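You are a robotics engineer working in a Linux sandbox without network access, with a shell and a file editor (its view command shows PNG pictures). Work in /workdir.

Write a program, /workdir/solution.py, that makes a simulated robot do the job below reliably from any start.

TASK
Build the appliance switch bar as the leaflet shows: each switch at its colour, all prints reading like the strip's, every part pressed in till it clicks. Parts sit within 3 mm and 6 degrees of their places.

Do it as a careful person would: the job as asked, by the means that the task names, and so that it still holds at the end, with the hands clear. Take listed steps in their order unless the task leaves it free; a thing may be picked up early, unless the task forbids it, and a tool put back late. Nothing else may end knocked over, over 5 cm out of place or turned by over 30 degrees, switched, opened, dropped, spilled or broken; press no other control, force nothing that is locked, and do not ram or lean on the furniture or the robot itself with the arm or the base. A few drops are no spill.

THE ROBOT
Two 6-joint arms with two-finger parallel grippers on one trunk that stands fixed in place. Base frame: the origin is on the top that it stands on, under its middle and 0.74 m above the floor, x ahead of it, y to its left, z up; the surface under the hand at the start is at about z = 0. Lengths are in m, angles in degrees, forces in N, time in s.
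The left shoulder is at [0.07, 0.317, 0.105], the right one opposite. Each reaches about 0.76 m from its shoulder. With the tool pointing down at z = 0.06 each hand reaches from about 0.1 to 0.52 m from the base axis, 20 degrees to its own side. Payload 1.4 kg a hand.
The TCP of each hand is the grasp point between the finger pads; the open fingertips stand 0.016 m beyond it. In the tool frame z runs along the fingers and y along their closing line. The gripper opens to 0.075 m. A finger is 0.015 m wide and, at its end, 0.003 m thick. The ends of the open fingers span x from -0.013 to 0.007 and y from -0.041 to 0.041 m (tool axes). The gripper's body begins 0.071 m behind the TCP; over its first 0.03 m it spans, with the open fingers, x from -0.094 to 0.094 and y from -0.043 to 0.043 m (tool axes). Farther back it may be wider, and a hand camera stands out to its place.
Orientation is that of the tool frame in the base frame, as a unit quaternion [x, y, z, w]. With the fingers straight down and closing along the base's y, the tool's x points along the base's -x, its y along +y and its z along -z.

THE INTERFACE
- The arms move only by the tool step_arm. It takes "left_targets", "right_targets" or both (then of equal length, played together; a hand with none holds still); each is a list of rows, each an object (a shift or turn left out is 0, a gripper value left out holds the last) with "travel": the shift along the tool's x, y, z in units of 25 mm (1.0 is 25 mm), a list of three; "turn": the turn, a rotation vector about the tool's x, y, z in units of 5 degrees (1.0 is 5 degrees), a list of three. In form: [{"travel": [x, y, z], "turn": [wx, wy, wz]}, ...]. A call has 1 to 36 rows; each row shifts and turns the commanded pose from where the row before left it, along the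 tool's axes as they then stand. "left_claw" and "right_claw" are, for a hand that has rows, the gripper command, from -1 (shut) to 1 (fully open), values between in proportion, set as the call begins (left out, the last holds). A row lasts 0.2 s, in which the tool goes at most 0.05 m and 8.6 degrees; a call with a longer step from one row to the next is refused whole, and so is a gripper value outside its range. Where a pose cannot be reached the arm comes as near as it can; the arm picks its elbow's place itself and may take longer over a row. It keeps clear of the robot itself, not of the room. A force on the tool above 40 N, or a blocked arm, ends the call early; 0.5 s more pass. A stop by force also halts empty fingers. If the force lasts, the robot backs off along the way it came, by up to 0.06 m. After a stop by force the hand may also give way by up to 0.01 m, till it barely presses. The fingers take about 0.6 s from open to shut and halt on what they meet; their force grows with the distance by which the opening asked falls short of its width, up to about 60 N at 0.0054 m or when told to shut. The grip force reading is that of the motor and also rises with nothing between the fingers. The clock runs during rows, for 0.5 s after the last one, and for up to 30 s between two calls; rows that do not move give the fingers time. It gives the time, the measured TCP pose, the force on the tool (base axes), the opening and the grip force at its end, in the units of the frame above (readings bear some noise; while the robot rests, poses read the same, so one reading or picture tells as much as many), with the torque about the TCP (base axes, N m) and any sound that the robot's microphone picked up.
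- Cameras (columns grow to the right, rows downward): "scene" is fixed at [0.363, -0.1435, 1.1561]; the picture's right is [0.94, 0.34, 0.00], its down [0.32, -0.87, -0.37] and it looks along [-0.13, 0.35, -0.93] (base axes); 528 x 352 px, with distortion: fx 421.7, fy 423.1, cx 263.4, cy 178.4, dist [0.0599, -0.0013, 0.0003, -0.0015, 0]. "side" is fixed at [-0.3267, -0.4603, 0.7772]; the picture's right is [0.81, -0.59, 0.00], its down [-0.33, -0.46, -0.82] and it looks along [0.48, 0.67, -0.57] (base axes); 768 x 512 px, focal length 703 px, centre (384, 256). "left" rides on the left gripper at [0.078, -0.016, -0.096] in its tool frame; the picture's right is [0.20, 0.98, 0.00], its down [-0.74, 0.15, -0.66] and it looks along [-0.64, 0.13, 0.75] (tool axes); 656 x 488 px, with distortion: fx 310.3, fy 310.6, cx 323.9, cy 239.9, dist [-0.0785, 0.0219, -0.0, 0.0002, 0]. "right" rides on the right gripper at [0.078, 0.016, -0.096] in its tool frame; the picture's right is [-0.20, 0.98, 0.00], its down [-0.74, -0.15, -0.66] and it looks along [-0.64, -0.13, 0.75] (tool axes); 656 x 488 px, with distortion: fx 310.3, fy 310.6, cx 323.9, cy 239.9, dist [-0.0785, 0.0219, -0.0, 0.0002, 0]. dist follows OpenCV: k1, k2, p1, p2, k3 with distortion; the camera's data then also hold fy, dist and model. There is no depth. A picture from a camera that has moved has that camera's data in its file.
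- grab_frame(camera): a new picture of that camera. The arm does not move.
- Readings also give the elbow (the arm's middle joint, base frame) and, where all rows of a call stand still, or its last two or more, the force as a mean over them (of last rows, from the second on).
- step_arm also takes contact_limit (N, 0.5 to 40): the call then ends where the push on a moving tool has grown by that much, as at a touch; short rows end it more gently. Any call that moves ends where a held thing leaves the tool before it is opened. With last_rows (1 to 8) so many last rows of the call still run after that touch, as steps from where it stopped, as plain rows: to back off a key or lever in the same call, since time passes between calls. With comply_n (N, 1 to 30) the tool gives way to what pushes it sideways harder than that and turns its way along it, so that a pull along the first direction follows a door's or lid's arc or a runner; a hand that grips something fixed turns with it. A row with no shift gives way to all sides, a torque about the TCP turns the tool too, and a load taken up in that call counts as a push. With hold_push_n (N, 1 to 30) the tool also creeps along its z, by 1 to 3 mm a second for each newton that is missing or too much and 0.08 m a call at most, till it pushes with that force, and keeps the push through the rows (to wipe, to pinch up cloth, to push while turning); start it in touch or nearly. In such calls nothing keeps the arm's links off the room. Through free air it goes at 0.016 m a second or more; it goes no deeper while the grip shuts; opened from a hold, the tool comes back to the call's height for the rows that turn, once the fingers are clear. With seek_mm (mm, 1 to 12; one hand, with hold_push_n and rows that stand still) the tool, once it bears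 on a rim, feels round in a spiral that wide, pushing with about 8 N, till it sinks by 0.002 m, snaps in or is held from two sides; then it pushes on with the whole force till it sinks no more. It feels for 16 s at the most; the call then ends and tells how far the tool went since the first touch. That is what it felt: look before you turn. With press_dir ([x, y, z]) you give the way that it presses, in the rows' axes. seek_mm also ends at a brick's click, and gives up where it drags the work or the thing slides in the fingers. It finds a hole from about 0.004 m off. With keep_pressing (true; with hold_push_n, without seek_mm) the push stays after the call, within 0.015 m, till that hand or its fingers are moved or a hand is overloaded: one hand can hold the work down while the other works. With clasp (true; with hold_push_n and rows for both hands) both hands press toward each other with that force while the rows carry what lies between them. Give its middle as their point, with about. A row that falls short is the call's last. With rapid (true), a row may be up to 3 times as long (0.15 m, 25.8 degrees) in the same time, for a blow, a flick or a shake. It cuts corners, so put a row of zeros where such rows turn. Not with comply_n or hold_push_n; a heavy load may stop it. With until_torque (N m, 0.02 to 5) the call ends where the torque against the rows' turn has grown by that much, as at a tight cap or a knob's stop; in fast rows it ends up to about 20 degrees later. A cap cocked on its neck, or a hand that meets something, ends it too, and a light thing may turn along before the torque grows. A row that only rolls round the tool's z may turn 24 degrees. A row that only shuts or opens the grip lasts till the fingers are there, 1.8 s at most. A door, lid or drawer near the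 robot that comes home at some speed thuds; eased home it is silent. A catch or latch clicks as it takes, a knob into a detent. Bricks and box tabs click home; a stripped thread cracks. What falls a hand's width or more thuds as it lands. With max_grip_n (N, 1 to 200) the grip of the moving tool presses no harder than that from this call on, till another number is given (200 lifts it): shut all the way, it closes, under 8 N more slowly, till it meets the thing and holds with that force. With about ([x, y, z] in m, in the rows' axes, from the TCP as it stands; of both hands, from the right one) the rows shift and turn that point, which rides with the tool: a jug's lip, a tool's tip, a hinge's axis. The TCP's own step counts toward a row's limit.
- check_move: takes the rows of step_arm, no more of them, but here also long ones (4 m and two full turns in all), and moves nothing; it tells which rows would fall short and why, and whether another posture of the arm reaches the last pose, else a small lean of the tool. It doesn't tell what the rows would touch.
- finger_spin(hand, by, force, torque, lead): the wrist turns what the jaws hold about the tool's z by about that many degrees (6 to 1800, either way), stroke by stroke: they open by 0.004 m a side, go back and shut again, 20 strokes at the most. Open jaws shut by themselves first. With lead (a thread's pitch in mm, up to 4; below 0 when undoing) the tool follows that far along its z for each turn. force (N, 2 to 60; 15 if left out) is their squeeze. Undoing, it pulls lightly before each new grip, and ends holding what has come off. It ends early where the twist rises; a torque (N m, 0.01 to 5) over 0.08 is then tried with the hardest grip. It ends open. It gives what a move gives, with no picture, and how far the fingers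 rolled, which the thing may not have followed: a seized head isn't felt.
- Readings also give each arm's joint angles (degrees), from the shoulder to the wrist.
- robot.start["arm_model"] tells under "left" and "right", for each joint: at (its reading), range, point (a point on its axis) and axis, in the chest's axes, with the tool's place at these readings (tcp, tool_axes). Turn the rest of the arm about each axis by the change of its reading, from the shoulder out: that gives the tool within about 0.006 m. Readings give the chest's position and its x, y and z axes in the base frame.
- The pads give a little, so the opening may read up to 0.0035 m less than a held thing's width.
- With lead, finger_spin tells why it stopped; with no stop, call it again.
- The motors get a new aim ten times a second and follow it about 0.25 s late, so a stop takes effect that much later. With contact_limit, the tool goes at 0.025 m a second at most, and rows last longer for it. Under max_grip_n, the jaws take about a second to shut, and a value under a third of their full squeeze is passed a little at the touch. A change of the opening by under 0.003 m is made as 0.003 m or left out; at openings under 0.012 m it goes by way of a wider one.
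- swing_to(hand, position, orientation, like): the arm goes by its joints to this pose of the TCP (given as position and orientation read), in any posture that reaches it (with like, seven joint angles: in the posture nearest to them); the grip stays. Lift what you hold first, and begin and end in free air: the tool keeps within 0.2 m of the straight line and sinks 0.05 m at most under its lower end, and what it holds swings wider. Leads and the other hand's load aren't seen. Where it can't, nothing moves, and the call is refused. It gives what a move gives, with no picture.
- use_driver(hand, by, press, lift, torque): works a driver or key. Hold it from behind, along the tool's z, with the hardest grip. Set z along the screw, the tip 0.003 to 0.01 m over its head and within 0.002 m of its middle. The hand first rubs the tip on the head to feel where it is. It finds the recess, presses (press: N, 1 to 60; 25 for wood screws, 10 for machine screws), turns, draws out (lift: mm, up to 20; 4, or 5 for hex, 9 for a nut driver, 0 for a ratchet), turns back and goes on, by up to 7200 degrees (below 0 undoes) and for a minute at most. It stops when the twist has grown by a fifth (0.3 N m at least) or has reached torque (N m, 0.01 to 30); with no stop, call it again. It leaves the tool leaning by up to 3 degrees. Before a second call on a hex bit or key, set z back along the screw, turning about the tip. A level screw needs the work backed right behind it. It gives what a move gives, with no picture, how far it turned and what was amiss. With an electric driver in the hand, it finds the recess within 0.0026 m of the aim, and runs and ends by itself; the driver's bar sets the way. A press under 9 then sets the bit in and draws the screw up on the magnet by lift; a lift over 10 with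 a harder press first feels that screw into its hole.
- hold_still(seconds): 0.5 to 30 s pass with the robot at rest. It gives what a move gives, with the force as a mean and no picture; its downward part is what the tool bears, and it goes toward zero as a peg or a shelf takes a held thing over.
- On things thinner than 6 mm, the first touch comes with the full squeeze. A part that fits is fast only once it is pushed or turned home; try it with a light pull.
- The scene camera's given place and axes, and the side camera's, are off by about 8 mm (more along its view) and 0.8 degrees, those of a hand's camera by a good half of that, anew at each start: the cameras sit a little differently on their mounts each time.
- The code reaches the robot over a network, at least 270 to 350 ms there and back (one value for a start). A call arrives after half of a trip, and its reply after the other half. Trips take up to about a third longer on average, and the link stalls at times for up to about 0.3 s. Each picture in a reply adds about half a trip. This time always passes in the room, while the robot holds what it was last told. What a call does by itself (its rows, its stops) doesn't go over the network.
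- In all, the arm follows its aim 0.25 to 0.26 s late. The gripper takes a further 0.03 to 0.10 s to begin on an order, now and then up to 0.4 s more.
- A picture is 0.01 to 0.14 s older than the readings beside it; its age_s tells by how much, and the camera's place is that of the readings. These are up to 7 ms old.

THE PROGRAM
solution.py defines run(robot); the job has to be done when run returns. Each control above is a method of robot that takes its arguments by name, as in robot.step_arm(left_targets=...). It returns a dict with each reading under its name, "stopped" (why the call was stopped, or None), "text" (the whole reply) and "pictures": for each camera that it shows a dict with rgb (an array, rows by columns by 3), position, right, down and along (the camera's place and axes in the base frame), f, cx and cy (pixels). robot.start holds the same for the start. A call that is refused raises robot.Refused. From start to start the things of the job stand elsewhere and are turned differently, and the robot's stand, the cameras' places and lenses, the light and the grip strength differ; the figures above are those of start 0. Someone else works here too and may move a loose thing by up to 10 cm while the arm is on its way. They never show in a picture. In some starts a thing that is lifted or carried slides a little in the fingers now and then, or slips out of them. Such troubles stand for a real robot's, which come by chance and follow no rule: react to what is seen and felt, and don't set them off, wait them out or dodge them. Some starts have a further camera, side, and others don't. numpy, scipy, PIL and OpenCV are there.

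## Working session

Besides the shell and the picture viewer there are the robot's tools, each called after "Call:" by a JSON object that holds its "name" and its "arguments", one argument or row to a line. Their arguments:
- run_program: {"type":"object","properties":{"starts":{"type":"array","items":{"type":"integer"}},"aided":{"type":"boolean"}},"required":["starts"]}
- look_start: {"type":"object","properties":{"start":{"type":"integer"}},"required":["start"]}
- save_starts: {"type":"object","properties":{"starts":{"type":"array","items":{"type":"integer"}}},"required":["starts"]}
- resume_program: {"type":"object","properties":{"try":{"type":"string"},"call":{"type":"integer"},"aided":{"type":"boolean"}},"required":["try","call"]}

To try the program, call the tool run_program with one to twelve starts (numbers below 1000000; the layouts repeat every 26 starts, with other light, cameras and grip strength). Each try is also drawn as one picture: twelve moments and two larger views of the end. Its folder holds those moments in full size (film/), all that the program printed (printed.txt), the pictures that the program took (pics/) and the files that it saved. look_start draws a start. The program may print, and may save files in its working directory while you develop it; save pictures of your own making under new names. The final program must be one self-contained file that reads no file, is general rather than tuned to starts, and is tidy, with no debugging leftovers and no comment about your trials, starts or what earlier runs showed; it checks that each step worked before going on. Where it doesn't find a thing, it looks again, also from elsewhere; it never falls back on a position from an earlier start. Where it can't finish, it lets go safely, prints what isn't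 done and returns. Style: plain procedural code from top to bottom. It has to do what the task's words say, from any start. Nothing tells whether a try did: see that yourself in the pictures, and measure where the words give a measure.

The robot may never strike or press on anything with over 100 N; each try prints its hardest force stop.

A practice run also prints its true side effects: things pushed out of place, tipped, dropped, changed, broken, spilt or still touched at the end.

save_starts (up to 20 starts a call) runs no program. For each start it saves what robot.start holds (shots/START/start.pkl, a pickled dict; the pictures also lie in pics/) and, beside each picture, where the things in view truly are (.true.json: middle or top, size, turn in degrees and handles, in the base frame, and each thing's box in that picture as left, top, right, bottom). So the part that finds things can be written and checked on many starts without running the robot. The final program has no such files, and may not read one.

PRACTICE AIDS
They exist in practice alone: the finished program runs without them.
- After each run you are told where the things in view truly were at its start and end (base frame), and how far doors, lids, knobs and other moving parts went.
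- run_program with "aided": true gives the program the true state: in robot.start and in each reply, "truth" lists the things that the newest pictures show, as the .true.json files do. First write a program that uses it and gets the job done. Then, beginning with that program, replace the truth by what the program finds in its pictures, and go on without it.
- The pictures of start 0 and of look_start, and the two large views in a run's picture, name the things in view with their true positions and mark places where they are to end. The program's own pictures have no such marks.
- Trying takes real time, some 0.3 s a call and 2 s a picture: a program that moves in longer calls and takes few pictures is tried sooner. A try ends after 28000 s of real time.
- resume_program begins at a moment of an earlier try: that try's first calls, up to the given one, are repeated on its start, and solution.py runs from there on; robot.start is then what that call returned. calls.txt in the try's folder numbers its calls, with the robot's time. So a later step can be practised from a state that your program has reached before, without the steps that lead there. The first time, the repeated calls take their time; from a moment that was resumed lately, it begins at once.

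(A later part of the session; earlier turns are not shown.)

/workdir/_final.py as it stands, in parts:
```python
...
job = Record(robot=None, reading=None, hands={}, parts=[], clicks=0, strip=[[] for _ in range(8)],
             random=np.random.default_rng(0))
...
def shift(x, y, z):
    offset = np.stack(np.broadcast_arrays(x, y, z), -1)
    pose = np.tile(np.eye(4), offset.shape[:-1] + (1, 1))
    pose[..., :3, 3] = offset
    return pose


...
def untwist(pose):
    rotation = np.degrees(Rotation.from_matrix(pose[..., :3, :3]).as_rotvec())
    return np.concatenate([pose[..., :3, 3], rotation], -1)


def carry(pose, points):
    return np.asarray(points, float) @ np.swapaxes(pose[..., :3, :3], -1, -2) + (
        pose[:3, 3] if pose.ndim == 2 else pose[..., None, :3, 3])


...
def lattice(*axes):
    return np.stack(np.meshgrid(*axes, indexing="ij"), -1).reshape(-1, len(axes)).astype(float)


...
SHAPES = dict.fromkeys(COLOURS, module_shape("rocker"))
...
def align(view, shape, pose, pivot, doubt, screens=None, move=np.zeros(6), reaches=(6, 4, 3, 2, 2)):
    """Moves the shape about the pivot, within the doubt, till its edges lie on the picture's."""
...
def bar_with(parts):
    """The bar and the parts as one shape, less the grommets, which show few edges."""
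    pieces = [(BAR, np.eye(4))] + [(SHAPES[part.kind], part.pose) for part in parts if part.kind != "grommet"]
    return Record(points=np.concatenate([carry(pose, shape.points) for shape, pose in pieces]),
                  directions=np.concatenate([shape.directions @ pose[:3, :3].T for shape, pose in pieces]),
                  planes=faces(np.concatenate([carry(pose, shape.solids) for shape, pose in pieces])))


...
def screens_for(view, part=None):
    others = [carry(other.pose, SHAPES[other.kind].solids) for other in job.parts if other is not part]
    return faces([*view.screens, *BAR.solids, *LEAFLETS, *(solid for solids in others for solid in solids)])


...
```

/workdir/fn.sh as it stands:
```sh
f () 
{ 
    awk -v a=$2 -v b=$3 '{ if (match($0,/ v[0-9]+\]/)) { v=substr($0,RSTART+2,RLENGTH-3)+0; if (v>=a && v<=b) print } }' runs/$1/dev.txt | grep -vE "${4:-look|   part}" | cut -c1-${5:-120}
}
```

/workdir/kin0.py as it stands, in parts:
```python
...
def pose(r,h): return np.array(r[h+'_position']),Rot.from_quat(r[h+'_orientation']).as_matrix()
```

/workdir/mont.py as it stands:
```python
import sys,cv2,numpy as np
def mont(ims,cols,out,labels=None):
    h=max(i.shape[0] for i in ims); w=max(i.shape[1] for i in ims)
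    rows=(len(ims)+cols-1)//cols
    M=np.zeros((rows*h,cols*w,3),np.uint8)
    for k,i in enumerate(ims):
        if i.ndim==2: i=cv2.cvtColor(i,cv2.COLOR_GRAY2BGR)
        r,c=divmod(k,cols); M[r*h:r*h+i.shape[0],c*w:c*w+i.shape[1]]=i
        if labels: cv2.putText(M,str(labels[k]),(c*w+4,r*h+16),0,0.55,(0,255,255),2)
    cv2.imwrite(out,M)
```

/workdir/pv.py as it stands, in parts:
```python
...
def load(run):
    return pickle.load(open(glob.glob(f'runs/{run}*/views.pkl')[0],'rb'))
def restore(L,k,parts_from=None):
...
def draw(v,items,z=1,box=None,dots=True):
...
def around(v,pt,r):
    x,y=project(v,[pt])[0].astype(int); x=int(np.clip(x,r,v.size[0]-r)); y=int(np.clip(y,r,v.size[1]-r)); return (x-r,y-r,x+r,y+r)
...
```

```bash
cd /workdir; . ./fn.sh; echo 171; f 051_start171 62 68 "look|   part" 150; echo 187; f 051_start187 57 78 "look|   part" 130 | grep -vE "hold" 
```

```text
171
[274 554s v62]   refit True 0.73 blue [ 1.8  0.6 -0.6  1.1 -0.7 -0. ]
[275 560s v62]   arrive [ 2.  -0.4 -1.3] dq [-0.2  0.3  0.1  0.3  0.   0.1] q [ 42.  -1. 126.  56.   1.  94.] gap [22.4] [1.5, 0.5, 0.2]
[278 565s v62]   grip [-0.3  0.1 -1. ] w 36.8 of 38 58.6
[280 567s v63]   hold 0.78 0.79 n 184 w 36.8 [ 0.  -0.   0.3  0.2  0.7  0.2]
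[280 567s v63] PLACE blue [-39.    0.   56.7] [0. 0. 1.] True 1000
[283 572s v64]   hold 0.89 0.88 n 185 w 36.8 [-0.1 -0.1  0.1 -0.2  0.   0.1]
[283 572s v64]   line [-1.6, -0.9, 19.3, -0.4, -0.0, 0.1] True
[285 576s v65]   hold 0.87 0.87 n 185 w 36.8 [-0.1 -0.   0.2 -0.1 -0.1  0. ]
[285 576s v65]   line [0.7, -0.0, -0.1, -0.4, -0.2, 0.2] True
[286 578s v65]    enter 12.2 reached 11.9 [-0.5 -0.4] [-0.4, 0.0, -0.7]
[287 581s v65]    enter -1 reached 1.1 [-0.7 -0.2] [-0.6, 1.1, 1.8]
[288 583s v65]    push 5 f 5.3 moved [-0.1  0.5  1.5]
[289 585s v65]    push 10 f 11.0 moved [-0.3  0.7  1.1]
[290 585s v65]   REPLY step_arm None | ['heard: snap'] ['heard']
[290 587s v65]    push 15 f 14.5 moved [0.  0.7 0.3]
[291 587s v65]   REPLY step_arm None | ['heard: pop'] ['heard']
[291 589s v65]   FITTED blue 4 of 5
[294 594s v66]   SEATED blue 4 0.78 [0.3 0.3 1.  0.4 0.2 0. ]
[294 594s v66] PRESS blue 0
[301 606s v67]    push 5 f 5.9 moved [0.3 0.5 1.5]
[302 608s v67]    push 10 f 9.5 moved [0.1 0.3 1. ]
[303 608s v67]   REPLY step_arm None | ['heard: snap'] ['heard']
[303 610s v67]    push 15 f 12.9 moved [ 0.1  0.3 -0.2]
[305 616s v67] PICK green at [-377.4 -173.6   12.2] left cost 1 from [ 0.7 -0.   0.7] x [ 0.7  0.  -0.7]
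[310 628s v68]   refit True 0.62 green [-0.4 -2.6 -0.8  0.2  0.5  0.6]
[311 634s v68]   arrive [ 0.9  0.9 -0.2] dq [-0.   0.   0.2  0.1  0.  -0.1] q [122.  15. 125.  59.  33. -55.] gap [9.5] [-0.5, 0.6, 0.1]
[313 637s v68]   grip [-0.8 -0.1  0.2] w 36.8 of 38 58.5
187
[280 574s v57]   line [0.5, -0.2, 19.4, -0.2, 0.0, -0.5] True
[284 580s v58]   line [-0.8, -2.7, 1.1, -2.4, 0.7, 0.3] True
[288 585s v59]   line [-1.0, 1.0, 0.2, -0.2, 0.0, 0.1] True
[290 588s v60]   line [0.1, -0.1, 0.4, -0.5, -0.3, -0.1] True
[291 591s v60]    enter 12.2 reached 23.1 [-0.1 -0.3] [-0.2, 0.6, 4.8]
[291 591s v60]    BLOCKED
[293 593s v61]   line [0.8, 0.9, 4.1, 0.0, -0.9, -0.1] True
[298 600s v62]   line [1.0, -0.8, -1.0, -0.5, 0.0, -0.3] True
[300 603s v63]   line [0.9, -1.1, -1.1, -0.6, 0.2, -0.1] True
[302 605s v64]   line [-0.3, -0.1, -1.2, -0.3, 0.5, -0.0] True
[303 608s v64]    enter 12.2 reached 22.9 [-0.3 -0.4] [0.8, -1.0, 5.1]
[303 608s v64]    BLOCKED
[305 610s v65]   line [0.4, -0.9, 2.0, 0.1, -0.0, 0.1] True
[307 613s v66]   line [-1.4, 0.2, 0.2, 0.3, 0.6, 0.0] True
[309 615s v67]   line [-0.1, -0.7, 0.5, 0.1, 0.2, 0.0] True
[310 618s v67]    enter 12.2 reached 22.8 [1.4 1.2] [-1.4, 0.7, 4.7]
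[311 618s v67]   REPLY step_arm None | ['the left tool went since the first touch: [0.0008, -0.0006, 0.0003]'] ['the left tool wen
[311 636s v67]    SEEK reached 23.1 [2.7 1.9] [0.8, -0.3, 8.3]
[311 636s v67]    BLOCKED
[313 638s v67] TROUBLE the part did not go in
[314 639s v67] PLACE yellow [65.   0.  56.7] [0. 0. 1.] True 1000
[317 642s v68]   line [-0.9, -1.1, 17.5, -0.1, 0.0, -0.0] True
[322 650s v69]   line [0.2, -0.1, -0.5, -0.0, -0.1, -0.0] True
[323 654s v69]    enter 12.2 reached 23.2 [ 0.2 -0. ] [0.2, -0.4, 5.8]
[323 654s v69]    BLOCKED
[325 656s v70]   line [0.7, 0.4, 3.2, 0.6, -0.7, 0.1] True
[328 660s v71]   line [0.4, -0.0, -0.9, -0.0, -0.1, 0.1] True
[329 663s v71]    enter 12.2 reached 22.9 [0.2 0.5] [-1.0, 0.5, 5.9]
[329 663s v71]    BLOCKED
[331 665s v72]   line [1.0, 0.6, 5.3, 0.6, -0.9, 0.1] True
[334 669s v73]   line [0.5, 0.1, -0.3, -0.1, -0.2, 0.2] True
[335 672s v73]    enter 12.2 reached 23.1 [ 0.2 -0.5] [2.0, -1.6, 7.8]
[336 672s v73]   REPLY step_arm None | ['the left tool went since the first touch: [0.0009, -0.0006, 0.0004]'] ['the left tool wen
[336 689s v73]    SEEK reached 23.1 [1.7 0. ] [1.6, 0.0, 9.4]
[336 689s v73]    BLOCKED
[338 692s v73] TROUBLE the part did not go in
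[339 693s v73] PLACE yellow [  60.  -140.    22.2] [0. 0. 1.] False 1000
[343 703s v74]   down [-0.5 -1.   1.6] [-0.8, -0.1, 2.9]
[345 708s v74] PICK yellow at [  59.8 -141.3   23.8] left cost 0 from [-0. -0.  1.] x [-1.  0. -0.]
[349 715s v75]   refit True 0.84 yellow [-0.5  0.7 -3.4  0.4 -0.3  0.3]
[350 720s v75]   arrive [-1.8 -0.2 -0.4] dq [-0.   0.   0.1  0.2 -0.1 -0.4] q [-79.   6. 117.  55.   1.  52.] gap [18.] [0.1, 0.5,
[352 723s v75]   grip [0.2 0.  0. ] w 36.9 of 38 51.0
[354 725s v76] PLACE yellow [65.   0.  56.7] [0. 0. 1.] True 1000
[357 730s v77]   line [0.8, -1.0, 18.8, 0.2, -0.4, -0.3] True
[362 738s v78]   line [-0.6, -0.0, 0.1, -0.1, -0.0, 0.3] True
[363 741s v78]    enter 12.2 reached 12.7 [0.3 0.1] [0.4, -1.1, -0.2]
[364 743s v78]    enter -1 reached 1.0 [ 0.7 -0.1] [-0.1, -0.3, 0.5]
[365 745s v78]    push 5 f 3.5 moved [ 0.5  0.3 -0.7]
[366 747s v78]    push 10 f 6.3 moved [ 0.9  0.2 -1.1]
[367 749s v78]    push 15 f 7.9 moved [ 0.8  0.3 -1.6]
[368 751s v78]    push 20 f 10.6 moved [ 0.6  0.1 -1.3]
[369 753s v78]    push 25 f 11.7 moved [ 0.4  0.1 -1.8]
[370 753s v78]   REPLY step_arm None | ['heard: snap'] ['heard']
[370 756s v78]    push 30 f 13.2 moved [ 0.9 -0.3 -3.3]
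[371 758s v78]   FITTED yellow 6 of 6
[373 764s v78] PICK blue at [-378.7  -40.4   12.4] left cost 0 from [ 0.7 -0.   0.7] x [-0.7  0.   0.7]
```

```bash
cd /workdir; . ./fn.sh; f 051_start167 108 118 "   part|hold|grip|down" 200
```

```text
[528 1075s v108] look left at [-14.4   1.3 102.2] q [ -5.  -9. 119.  71.  -0.  86.] placed bias [-0.1 -0.1  0.1  0.  -0.1  0.2]
[528 1075s v108]   line [0.5, 2.3, 3.4, 1.3, -0.1, 0.2] True
[530 1077s v109] look left at [-14.2  -0.6  98.3] q [ -5.  -8. 118.  72.  -0.  86.] placed bias [ 0.3  0.1 -0.   0.  -0.1  0.1]
[530 1077s v109]   line [0.8, -0.9, -0.5, -0.4, -0.4, -0.2] True
[532 1079s v110] look left at [-15.    0.6  98.5] q [ -5.  -8. 118.  71.  -0.  86.] placed bias [ 0.1  0.1 -0.  -0.  -0.1  0.1]
[532 1079s v110]   line [-0.2, 0.6, -0.3, -0.0, -0.0, 0.2] True
[533 1082s v110]    enter 12.2 reached 11.3 [ 1.  -0.2] [0.9, 0.7, -0.1]
[534 1085s v110]    enter -1 reached 1.6 [ 0.  -0.8] [0.8, -1.2, 2.5]
[535 1087s v110]    push 5 f 6.6 moved [ 0.2 -0.5  1.9]
[536 1089s v110]    push 10 f 8.8 moved [ 0.4 -0.5  1.7]
[537 1089s v110]   REPLY step_arm None | ['heard: snap'] ['heard']
[537 1091s v110]    push 15 f 13.8 moved [ 0.3 -0.6  0.4]
[538 1093s v110]   FITTED fuse 10 of 10
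[540 1099s v110] PICK fuse at [ -80.9 -157.1   12.5] left cost 1 from [ 1.  -0.   0.3] x [ 0.3  0.  -1. ]
[542 1103s v110]   REFUSED [ 76. -19. 138.  70.   5. -40.] goal [ 76. -20. 135.  74.   5. -40.]
[542 1103s v110] TROUBLE no clear way for the arm
[543 1104s v110] SHOVE fuse [ -80.9 -157.1   12.5] left [-34.8  34.5   0. ]
[545 1108s v110]   REFUSED [ 84.  -8. 131.  78.  -8. -56.] goal [ 88. -11. 136.  80.   4. -51.]
[546 1108s v110]   REFUSED [ 87. -10. 137.  78.   4. -51.] goal [ 88. -11. 136.  80.   4. -51.]
[546 1108s v110] TROUBLE no clear way for the arm
[551 1115s v111] look left at [  4.8  -3.2 140.2] q [ -9.  -8. 109.  81.  -0.  81.] placed bias [ 0.3 -0.2  0.  -0.1 -0.   0.1]
[554 1120s v112] look left at [ 88.1   8.  192.2] q [-42. -18. 112.  79. -24. 109.] placed bias [ 0.2 -0.8  0.   0.  -0.1  0.2]
[554 1120s v112] PICK module at [ -81.9 -157.3   12.2] left cost 1 from [ 1.  -0.  -0.2] x [-0.2  0.  -1. ]
[556 1123s v112]   REFUSED [ 41. -38. 140.  75. -18. -70.] goal [ 43. -38. 141.  75. -18. -73.]
[556 1123s v112] TROUBLE no clear way for the arm
[557 1124s v112] PICK module at [ -81.9 -157.3   12.2] left cost 8 from [ 0.9 -0.  -0.4] x [-0.4  0.  -0.9]
[559 1127s v112]   REFUSED [ 25. -37. 140.  79. -28. -88.] goal [ 26. -37. 141.  79. -28. -91.]
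[559 1127s v112] TROUBLE no clear way for the arm
[560 1128s v112] SHOVE module [ -81.9 -157.3   12.2] left [-26.8  41.1   0. ]
[562 1132s v112]   REFUSED [ 83.   4. 138.  69.   4. -38.] goal [ 83.   0. 130.  81.   4. -38.]
[562 1132s v112] TROUBLE no clear way for the arm
[563 1133s v112] SHOVE module [ -81.9 -157.3   12.2] left [-31.8  37.3   0. ]
[564 1133s v112]   REFUSED [ 43. -28. 147.  75.   8.  93.] goal [ 44. -29. 139.  84.   8.  94.]
[564 1133s v112] TROUBLE no clear way for the arm
[565 1137s v112] SHOVE module [ -81.9 -157.3   12.2] left [-29.3  39.3   0. ]
[566 1137s v112]   REFUSED [115.  -7. 140.  78.  16. -28.] goal [115.  -7. 140.  78.  16. -28.]
[566 1137s v112] TROUBLE no clear way for the arm
[567 1142s v112] SHOVE module [ -81.9 -157.3   12.2] left [-34.9  34.4   0. ]
[568 1142s v112]   REFUSED [ 83. -20. 143.  77.   1. -74.] goal [ 83. -21. 138.  82.   1. -74.]
[568 1142s v112] TROUBLE no clear way for the arm
[569 1147s v112] SHOVE module [ -81.9 -157.3   12.2] left [-27.4  40.6   0. ]
[570 1147s v112]   REFUSED [116.   1. 132.  83.   8. -61.] goal [118.  -4. 139.  82.  12. -60.]
[570 1147s v112] TROUBLE no clear way for the arm
[575 1155s v113] look left at [118.1  -5.1 168. ] q [-43. -12. 109.  82. -11. 108.] placed bias [-0.4 -0.2  0.1  0.1  0.3  0.1]
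[575 1155s v113] NOGRASP module [ -81.9 -156.6   12.3] 0
[575 1155s v113] SHOVE module [ -81.9 -156.6   12.3] left [-38.8  30.    0. ]
[579 1165s v114] look left at [ -59.9 -163.9   69. ] q [ 30. -18. 136.  80.   3.  59.] placed bias [ 0.7 -0.5  0.3  0.1 -0.1 -0.2]
[579 1165s v114]   refit True 0.70 fuse [-1.2  0.6 -0.8  0.9 -0.1  0.4]
[579 1165s v114] PICK fuse at [ -81.6 -155.8   12.2] left cost 8 from [ 1.  -0.   0.1] x [-0.1  0.   1. ]
[581 1168s v114]   REFUSED [ 31. -37. 143.  76.  -1.  95.] goal [ 31. -38. 141.  79.  -1.  95.]
[581 1168s v114] TROUBLE no clear way for the arm
[583 1170s v114]   REPLY step_arm stopped in row 4 (left hand): the arm was blocked (arm near the robot's body); the commanded pose is now the measured one | ['stops so far: 1', "stopped in row 4 (lef
[583 1171s v114] TROUBLE in recovery the arm was stopped: stopped in row 4 (left hand): the arm was blocked (arm near the robot's body); the commanded pose is now the measured one
[584 1171s v114]   REPLY step_arm None | ['stops so far: 1'] ['stops so far']
[585 1172s v114]   REPLY swing_to None | ['stops so far: 1'] ['stops so far']
[586 1173s v114]   REPLY step_arm None | ['stops so far: 1'] ['stops so far']
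[586 1175s v114] SHOVE fuse [ -81.6 -155.8   12.2] left [-36.4  32.9   0. ]
[587 1175s v114]   REPLY step_arm None | ['stops so far: 1'] ['stops so far']
[589 1178s v114]   REPLY step_arm None | ['stops so far: 1'] ['stops so far']
[590 1181s v115] look left at [ -65.3 -167.1   67.2] q [ 39. -19. 136.  82.   7.  75.] placed bias [ 0.4 -0.9  0.3 -0.1 -0.2 -0.2]
[590 1181s v115]   refit True 0.89 fuse [-1.3  0.1 -0.6 -0.   0.  -0.1]
[591 1181s v115]   REPLY step_arm None | ['stops so far: 1'] ['stops so far']
[592 1186s v115]   REPLY step_arm None | ['stops so far: 1'] ['stops so far']
[593 1187s v115]   REPLY step_arm None | ['stops so far: 1'] ['stops so far']
[594 1191s v115]   REPLY step_arm None | ['stops so far: 1'] ['stops so far']
[595 1195s v115]   REPLY step_arm None | ['stops so far: 1'] ['stops so far']
[596 1196s v116] look left at [ -99.  -138.1   69. ] q [ 42.  -9. 128.  80.   7.  77.] placed bias [ 0.5 -0.9 -0.1 -0.1 -0.1  0.2]
[596 1196s v116]   refit False 0.89 fuse [-0.  0.  0.  0. -0.  0.]
[596 1196s v116] PICK fuse at [-117.8 -136.4   12.2] left cost 1 from [ 0.7 -0.   0.7] x [ 0.7  0.  -0.7]
[597 1196s v116]   REPLY step_arm None | ['stops so far: 1'] ['stops so far']
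[599 1199s v116]   REPLY step_arm None | ['stops so far: 1'] ['stops so far']
[600 1208s v117] look left at [-135.1 -156.9   71.2] q [ 98.   5. 127.  77.  24. -38.] placed bias [-0.3  0.1 -0.4  0.1  0.   0. ]
[600 1208s v117]   refit True 0.76 fuse [-1.6 -0.   1.  -0.3 -0.7  0.1]
[601 1208s v117]   REPLY step_arm None | ['stops so far: 1'] ['stops so far']
[601 1212s v117]   arrive [-0.2  0.   2.5] dq [-0.1  0.  -0.5  0.9 -0.  -0.2] q [ 96.  10. 134.  65.  25. -40.] gap [11.2] [0.4, -0.8, -0.4]
[602 1212s v117]   REPLY step_arm None | ['stops so far: 1'] ['stops so far']
[603 1214s v117]   REPLY step_arm None | ['stops so far: 1'] ['stops so far']
[604 1215s v117]   REPLY step_arm None | ['stops so far: 1'] ['stops so far']
[605 1217s v117]   REPLY step_arm None | ['stops so far: 1'] ['stops so far']
[606 1220s v118] look left at [-131.1 -148.9   43.6] q [ 96.   7. 132.  69.  25. -40.] doubt [0.9 0.9 0.9 0.3 0.4 0.3] bias [ 0. -0. -0.  0. -0.  0.]
[606 1220s v118] PLACE fuse [-260.   -80.    22.2] [0. 0. 1.] False 1000
[608 1220s v118]   REPLY step_arm None | ['stops so far: 1'] ['stops so far']
```

```bash
cd /workdir; export OMP_NUM_THREADS=1; . ./fn.sh; f 051_start187 55 78 "   part" 150 | grep -E "hold|look" | sed -n '1,14p;40,60p'; cat > y25.py <<'EOF'
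from pv import *
L=load('051_start187'); ims=[]
for k in (60,69,73,78):
    v=restore(L,k); p=v.hand.held; pose=v.tool@L[k+1]['hand'].grip if L[k+1]['hand'].held is not None else v.tool@v.hand.grip
    ims.append(draw(v,[(SHAPES[p.kind],pose),(bar_with(x for x in job.parts if x.fitted),np.eye(4))],3,around(v,carry(pose,(0,0,-12)),105)))
mont(ims,2,'v/a.png',[60,69,73,78])
EOF
python y25.py
```

```text
[273 558s v55] look left at [  18.8 -160.1   85.5] q [-80.  -4. 117.  66.   1.  41.] placed bias [-0.1  0.2 -0.4  0.1 -0.  -0. ]
[277 567s v56] look left at [  17.2 -159.4   57.8] q [-80.  -3. 122.  60.   2.  42.] placed bias [ 0.2  0.2 -0.6  0.1  0.1 -0.1]
[277 567s v56]   hold 0.69 0.73 n 186 w 23.8 [ 0.1  0.3 -0.2  0.3  0.2  0.3]
[280 574s v57] look left at [ 65.4  -1.8 119.7] q [-44.  21.  81.  77.   2. -42.] placed bias [-0.4  0.5  0.1 -0.   0.2 -0.2]
[280 574s v57]   hold 0.54 0.60 n 186 w 23.8 [-0.   0.1  0.  -0.4 -0.  -0. ]
[284 580s v58] look left at [64.  -2.  99.9] q [-44.  21.  85.  73.   2. -42.] placed bias [-0.6  0.2 -0.1 -0.   0.1 -0.1]
[284 580s v58]   hold 0.53 0.64 n 188 w 23.8 [ 0.3 -1.6  1.4 -2.2  0.5  0.5]
[288 585s v59] look left at [63.4  0.3 99. ] q [-44.  19.  87.  70.   1. -42.] placed bias [ 0.3 -0.5  0.   0.1  0.1 -0. ]
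[288 585s v59]   hold 0.59 0.60 n 188 w 23.8 [-0.  0.  0.  0.  0.  0.]
[290 588s v60] look left at [64.2 -0.6 99.2] q [-44.  19.  87.  70.   1. -42.] placed bias [ 0.5 -0.5 -0.   0.1  0.2 -0. ]
[290 588s v60]   hold 0.59 0.63 n 188 w 23.8 [-0.   0.   0.   0.1  0.   0. ]
[293 593s v61] look left at [ 64.9  -0.2 102.9] q [-44.  18.  87.  70.   1. -42.] placed bias [ 0.4 -0.5  0.3  0.1  0.1  0.1]
[293 593s v61]   hold 0.64 0.67 n 188 w 23.8 [ 0.  -0.   0.  -0.  -0.1  0.1]
[298 600s v62] look left at [65.7 -1.5 97.8] q [-44.  19.  87.  70.   1. -42.] placed bias [-0.5  0.2  0.1  0.2  0.2 -0.2]
[349 715s v75] look left at [  57.6 -141.1   85.8] q [-79.   3. 109.  66.   1.  53.] placed bias [-0.2  0.4 -0.6  0.1 -0.1  0. ]
[354 725s v76] look left at [  59.2 -139.1   56. ] q [-79.   5. 114.  59.   1.  53.] placed bias [-0.2  0.5 -0.5  0.1 -0.1  0.1]
[354 725s v76]   hold 0.95 0.96 n 192 w 36.9 [-0.   0.1 -0.2 -0.3  0.   0.2]
[357 730s v77] look left at [ 64.7  -1.3 119. ] q [-53.  21.  80.  77.   1.  39.] placed bias [ 0.4  0.5  0.   0.1  0.1 -0.2]
[357 730s v77]   hold 0.96 0.96 n 192 w 36.9 [-0.   0.   0.   0.1  0.   0. ]
[362 738s v78] look left at [ 63.5  -0.1 100.3] q [-53.  22.  84.  73.   1.  38.] placed bias [-0.3  0.2  0.  -0.   0.1  0. ]
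[362 738s v78]   hold 0.94 0.93 n 192 w 36.9 [-0. -0.  0.  0. -0.  0.]
```

View /workdir/v/a.png

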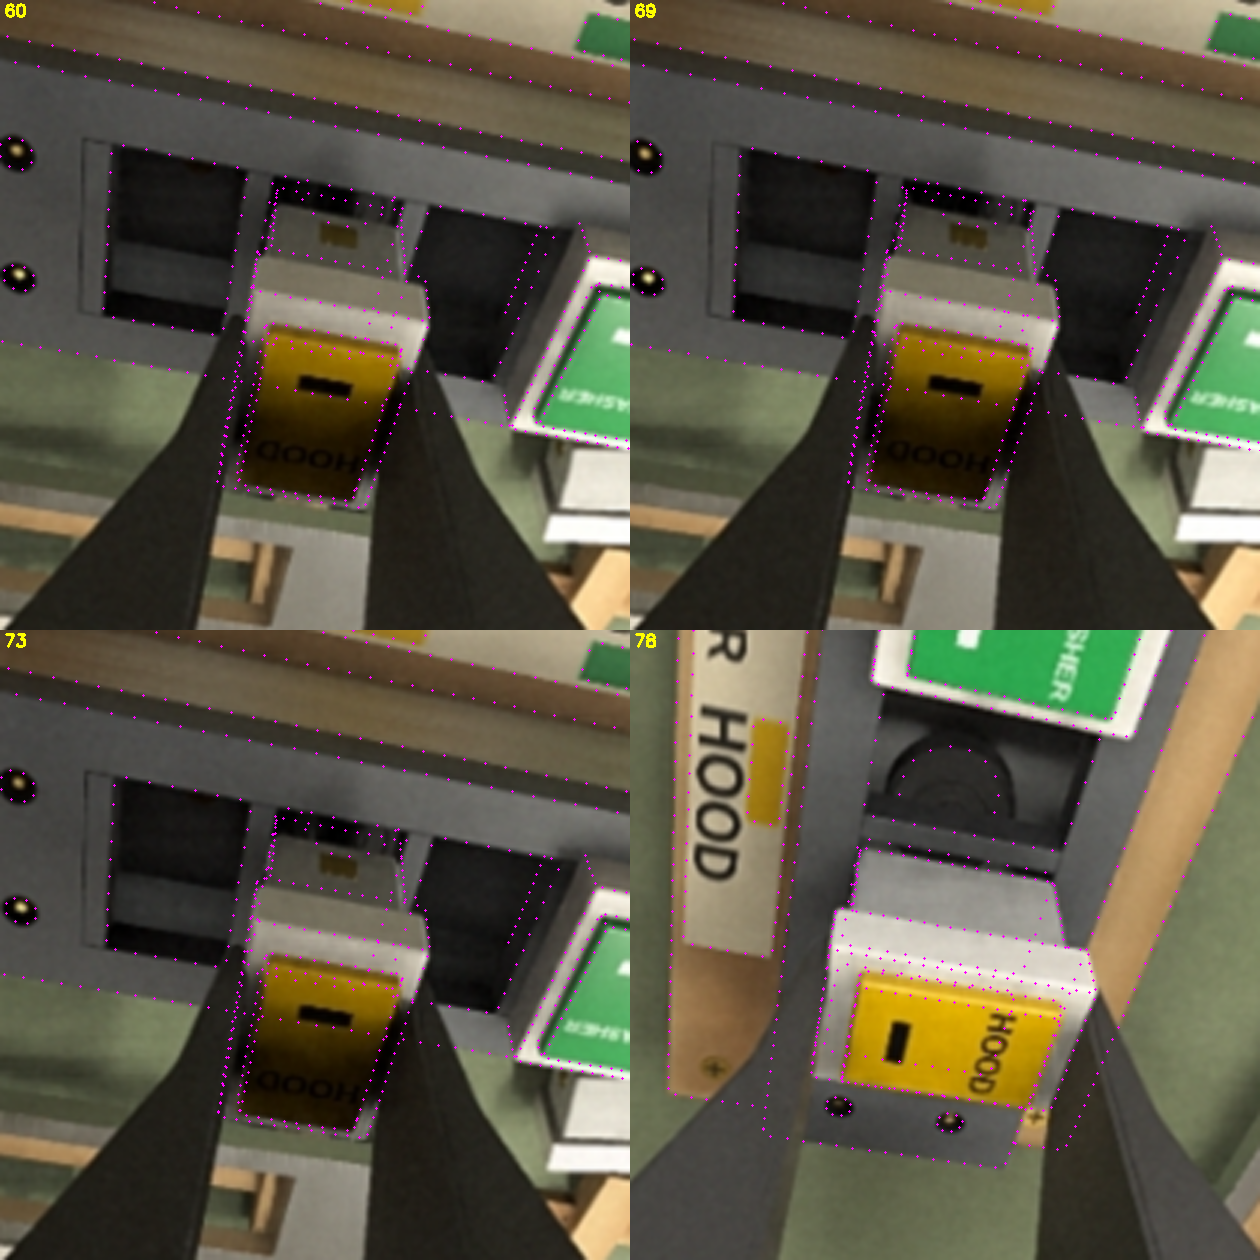

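```bash
cd /workdir; export OMP_NUM_THREADS=1; . ./fn.sh; f 051_start187 48 57 "look|   part" 150; cat > y26.py <<'EOF'
from pv import *
L=load('051_start187'); ims=[]
for k in (56,57,60,69):
    v=restore(L,k); p=v.hand.held; pose=v.tool@v.hand.grip; sh=SHAPES[p.kind]; sc=screens_for(v,p); pads=v.tool@shift(0,0,10)
    R=[]
    for x,z,a in lattice(np.arange(-6,7,2),np.arange(-6,7,3),np.arange(-15,16,5)):
        r=align(v,sh,pose,pads,(3,0.8,3,1.5,6,1.5),sc,np.array([x,0,z,0,a,0.]))
        R.append(r)
    R.sort(key=lambda r:-r.score); seen=[]
    for r in R:
        m=untwist(inv(pads)@r.pose@inv(pose)@pads)
        if all(norm(m-s)>1.5 for s in seen) and len(seen)<3: seen.append(m); print(k,'%.2f'%r.score,r.count,m,'tilt',r.pose[:2,2]*57)
    ims.append(draw(v,[(sh,R[0].pose)],3,around(v,carry(pose,(0,0,-5)),90)))
mont(ims,2,'v/a.png',[56,57,60,69])
EOF
python y26.py
```

```text
[239 474s v48]   hold 0.94 0.93 n 180 w 37.1 [ 0.1 -0.   0.   0.1 -0.2 -0.2]
[240 480s v48]   down [ 1.6 -0.1 -0.5] [0.8, 0.7, 1.8]
[242 485s v48] PICK yellow at [-229.   -23.9   12.2] left cost 0 from [ 1.  -0.   0.1] x [-0.1  0.   1. ]
[245 489s v49]   refit True 0.91 yellow [-1.6  0.1  0.4 -0.3  0.3 -0.1]
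[247 495s v49]   arrive [ 0.3 -0.8 -0.8] dq [ 0.1  0.3 -0.1  0.2  0.3  0.2] q [  1.  -9. 135.  53.   0.  70.] gap [10.8] [1.4, 0.3, 1.8]
[248 496s v49]   grip [ 0.3 -0.8 -0.7] w 36.9 of 38 51.2
[250 499s v50]   hold 0.84 0.86 n 177 w 36.9 [ 0.4  0.1 -0.3 -0.2 -0.2 -0.4]
[250 499s v50] PLACE yellow [ 100.  -140.    12.3] [1.  0.  0.1] False 1000
[253 506s v51]   hold 0.90 0.92 n 177 w 36.9 [ 0.  -0.2 -0.  -0.1 -0.1  0. ]
[254 510s v51]   down [-1.2 -0.9 -1. ] [-0.2, 0.6, -0.6]
[256 515s v51] PICK yellow at [  99.2 -140.9   12.3] left cost 0 from [ 0.7 -0.   0.7] x [-0.7  0.   0.7]
[259 520s v52]   refit True 0.88 yellow [-0.5  1.  -0.5  0.4 -1.  -0.5]
[260 524s v52]   arrive [-0.7  0.6 -0.2] dq [ 0.1  0.3 -0.4  0.7 -0.2  0.1] q [-57.  -0. 132.  32.  42.  69.] gap [2.7] [1.3, -2.1, -0.5]
[261 526s v52]   grip [-0.5  0.5 -0.3] w 37.1 of 38 51.2
[263 528s v53]   hold 0.71 0.73 n 168 w 37.1 [-0.2 -0.   0.6 -0.2  0.2  0.2]
[263 528s v53] PLACE yellow [  20.  -160.    22.2] [0. 0. 1.] False 1000
[266 538s v54]   hold 0.67 0.72 n 168 w 37.1 [ 0.1  0.   0.   0.  -0.1 -0.1]
[267 543s v54]   down [-1.3 -0.6 -0.9] [-0.2, 0.3, -0.1]
[269 548s v54] PICK yellow at [  18.9 -161.    22.4] left cost 12 from [-0. -0.  1.] x [-0. -1. -0.]
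[273 558s v55]   refit True 0.70 yellow [ 0.2 -1.7 -0.2 -0.3 -0.3  0. ]
[274 563s v55]   arrive [-0.3  0.1  0. ] dq [ 0.2  0.3 -0.2  0.3  0.2  0.1] q [-80.  -1. 125.  56.   2.  42.] gap [12.2] [-0.9, -1.2, 0.6]
[275 564s v55]   grip [-0.4  0.1  0. ] w 23.8 of 24.8 51.1
[277 567s v56]   hold 0.69 0.73 n 186 w 23.8 [ 0.1  0.3 -0.2  0.3  0.2  0.3]
[277 567s v56] PLACE yellow [65.   0.  56.7] [0. 0. 1.] True 1000
[280 574s v57]   hold 0.54 0.60 n 186 w 23.8 [-0.   0.1  0.  -0.4 -0.  -0. ]
[280 574s v57]   line [0.5, -0.2, 19.4, -0.2, 0.0, -0.5] True
56 0.78 185 [-1.1  -0.23 -0.38 -0.68 -0.8  -0.46] tilt [-0.58 -0.11]
56 0.76 186 [-0.14 -0.34 -0.95 -0.87 -2.64 -0.45] tilt [-2.26  0.65]
56 0.70 186 [-0.72 -0.33 -0.91 -0.81  0.53 -0.69] tilt [ 0.51 -0.87]
57 0.67 186 [-0.09 -0.38 -1.54 -0.24  4.27 -0.24] tilt [0.29 4.06]
57 0.62 185 [-0.32 -0.32 -1.49 -0.13 -4.72  0.61] tilt [ 0.1  -4.89]
57 0.62 186 [ 0.73 -0.31 -1.12 -0.26  1.71 -0.41] tilt [0.3  1.52]
60 0.68 190 [-1.07  0.1   0.51  0.04  4.22 -0.36] tilt [-0.32  4.73]
60 0.65 198 [-1.05 -0.08 -1.18 -0.05 -7.53  0.67] tilt [-0.35 -6.95]
60 0.62 186 [-0.57 -0.13 -0.96  0.04 -4.86  0.59] tilt [-0.39 -4.31]
69 0.66 194 [-0.14 -0.33 -3.05 -0.31 -9.32  0.94] tilt [ 0.02 -9.16]
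69 0.65 186 [-0.69 -0.15 -0.84  0.01 -5.03  0.76] tilt [-0.21 -4.92]
69 0.64 190 [-0.99  0.13  0.57  0.1   4.65 -0.35] tilt [-0.2   4.71]
```

View /workdir/v/a.png

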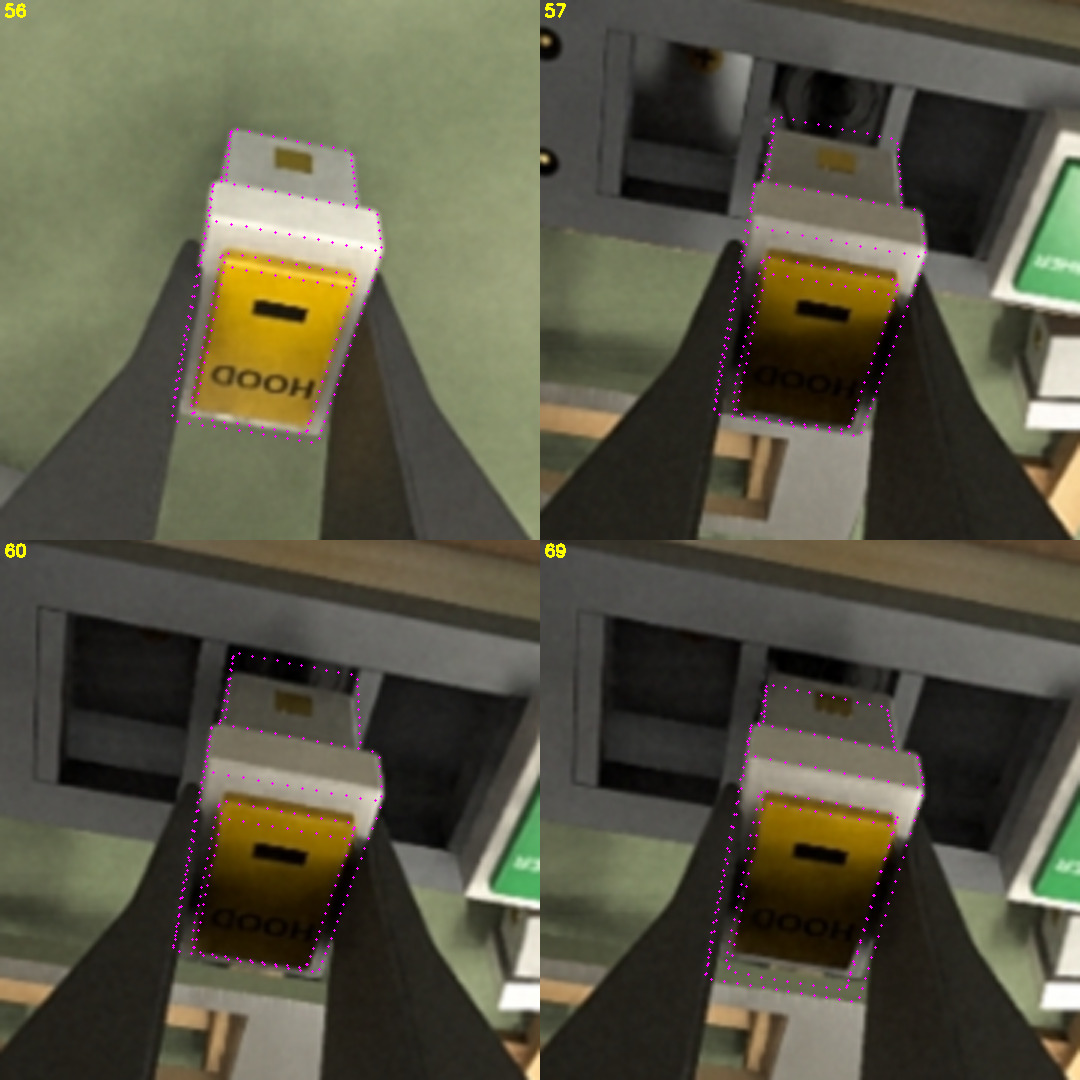

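```bash
cd /workdir; ls; wc -l src/*; cat fin.py; cat lint.py
```

```text
__pycache__
_e.py
_final.py
_rs.py
a1.py
a2.py
a3.py
a4.py
a5.py
c1.py
c2.py
c3.py
c4.py
cal.pkl
campass.pkl
chk.py
d1.py
d2.py
d3.py
d4.py
d5.py
d6.py
d7.py
d8.py
dev.py
dev_c3.py
dr.py
droptab.pkl
dv.py
e1.py
e2.py
e3.py
e4.py
e5.py
e6.py
e7.py
ed.py
ef.py
en.py
faces.pkl
fin.py
fing.pkl
fn.sh
g1.py
g10.py
g11.py
g2.py
g3.py
g4.py
g5.py
g6.py
g7.py
g8.py
g9.py
k1.py
k116.pkl
kin0.py
lg.sh
lint.py
m1.py
m10.py
m11.py
m2.py
m3.py
m4.py
m4.txt
m5.py
m6.py
m7.py
m8.py
m9.py
mem.py
mk.sh
modfit.pkl
mods.pkl
mont.py
mp.py
o0.txt
o1.txt
o2.txt
p1.py
p2.py
p3.py
p4.py
pg.py
pics
pv.py
pz.py
q.py
q1.py
q2.py
q3.py
ref2.pkl
refused.pkl
rf.py
rf2.py
rs.py
runs
scan2.pkl
seed.py
selfb.pkl
seqs.pkl
shots
slides.pkl
sm.py
solution.py
src
src_020
src_029
src_034
src_036
src_038
src_042
src_047
src_048
src_049
src_051
start0
t1.py
t10.py
t11.py
t12.py
t13.py
t14.py
t15.py
t16.py
t17.py
t18.py
t19.py
t2.py
t20.py
t21.py
t22.py
t23.py
t24.py
t25.py
t26.py
t27.py
t28.py
t29.py
t3.py
t30.py
t31.py
t32.py
t33.py
t34.py
t35.py
t36.py
t37.py
t38.py
t39.py
t4.py
t40.py
t41.py
t42.py
t43.py
t44.py
t45.py
t46.py
t47.py
t48.py
t5.py
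t6.py
t7.py
t8.py
t9.py
tr.py
v
why.py
x1.py
x10.py
x11.py
x12.py
x2.py
x3.py
x4.py
x5.py
x6.py
x7.py
x8.py
x9.py
y1.py
y10.py
y11.py
y12.py
y13.py
y14.py
y15.py
y16.py
y17.py
y18.py
y19.py
y2.py
y20.py
y21.py
y22.py
y23.py
y24.py
y25.py
y26.py
y3.py
y4.py
y5.py
y6.py
y7.py
y8.py
y9.py
  253 src/1_geometry.py
  385 src/2_arm.py
  565 src/3_vision.py
  157 src/4_search.py
  209 src/5_planning.py
  260 src/6_handling.py
  171 src/7_job.py
 2000 total
# fin.py [out]: the sources without the debugging calls
import ast,glob,sys,re
s=''.join(open(f).read() for f in sorted(glob.glob('src/[1-9]*.py')))
L=s.split('\n'); drop=set()
for n in ast.walk(ast.parse(s)):
    if isinstance(n,ast.Expr) and isinstance(n.value,ast.Call) and getattr(n.value.func,'id','') in('dbg','_parts'):
        drop|=set(range(n.lineno-1,n.end_lineno))
s='\n'.join(l for k,l in enumerate(L) if k not in drop)
t=ast.parse(s)
for n in ast.walk(t):
    if isinstance(n,ast.ExceptHandler) and n.name and not any(isinstance(m,ast.Name) and m.id==n.name for m in ast.walk(n)):
        L=s.split('\n'); L[n.lineno-1]=L[n.lineno-1].replace(' as '+n.name,''); s='\n'.join(L)
assert 'dbg' not in s and '_parts(' not in s
open(sys.argv[1] if sys.argv[1:] else 'solution.py','w').write(s); compile(s,'s','exec')
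print(s.count('\n'),'lines; longest',max(map(len,s.split('\n'))), 'over 130:', sum(len(l)>130 for l in s.split('\n')))
import ast,builtins,re,symtable
s=open('_final.py').read(); t=ast.parse(s)
top={n.name for n in t.body if isinstance(n,(ast.FunctionDef,ast.ClassDef))}|{m.id for n in t.body if isinstance(n,ast.Assign) for m in ast.walk(n) if isinstance(m,ast.Name) and isinstance(m.ctx,ast.Store)}|{a.asname or a.name for n in t.body if isinstance(n,(ast.Import,ast.ImportFrom)) for a in n.names}
loads={m.id for m in ast.walk(t) if isinstance(m,ast.Name) and isinstance(m.ctx,ast.Load)}
print('unused top',top-loads)
def walk(st):
    for y in st.get_symbols():
        if y.is_global() and y.get_name() not in top and not hasattr(builtins,y.get_name()): print('undefined',st.get_name(),y.get_name())
    for c in st.get_children(): walk(c)
walk(symtable.symtable(s,'s','exec'))
for f in t.body:
    if isinstance(f,ast.FunctionDef):
        L={m.id for m in ast.walk(f) if isinstance(m,ast.Name) and isinstance(m.ctx,ast.Load)}
        S={m.id for m in ast.walk(f) if isinstance(m,ast.Name) and isinstance(m.ctx,ast.Store)}|{a.arg for a in f.args.args}
        if S-L-{'_'}: print('unused in',f.name,S-L-{'_'})
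st={m.attr for m in ast.walk(t) if isinstance(m,ast.Attribute) and isinstance(m.ctx,ast.Store)}|{k.arg for m in ast.walk(t) if isinstance(m,ast.Call) and getattr(m.func,'id','')=='Record' for k in m.keywords}
print('attrs never read',st-{m.attr for m in ast.walk(t) if isinstance(m,ast.Attribute) and isinstance(m.ctx,ast.Load)})
```

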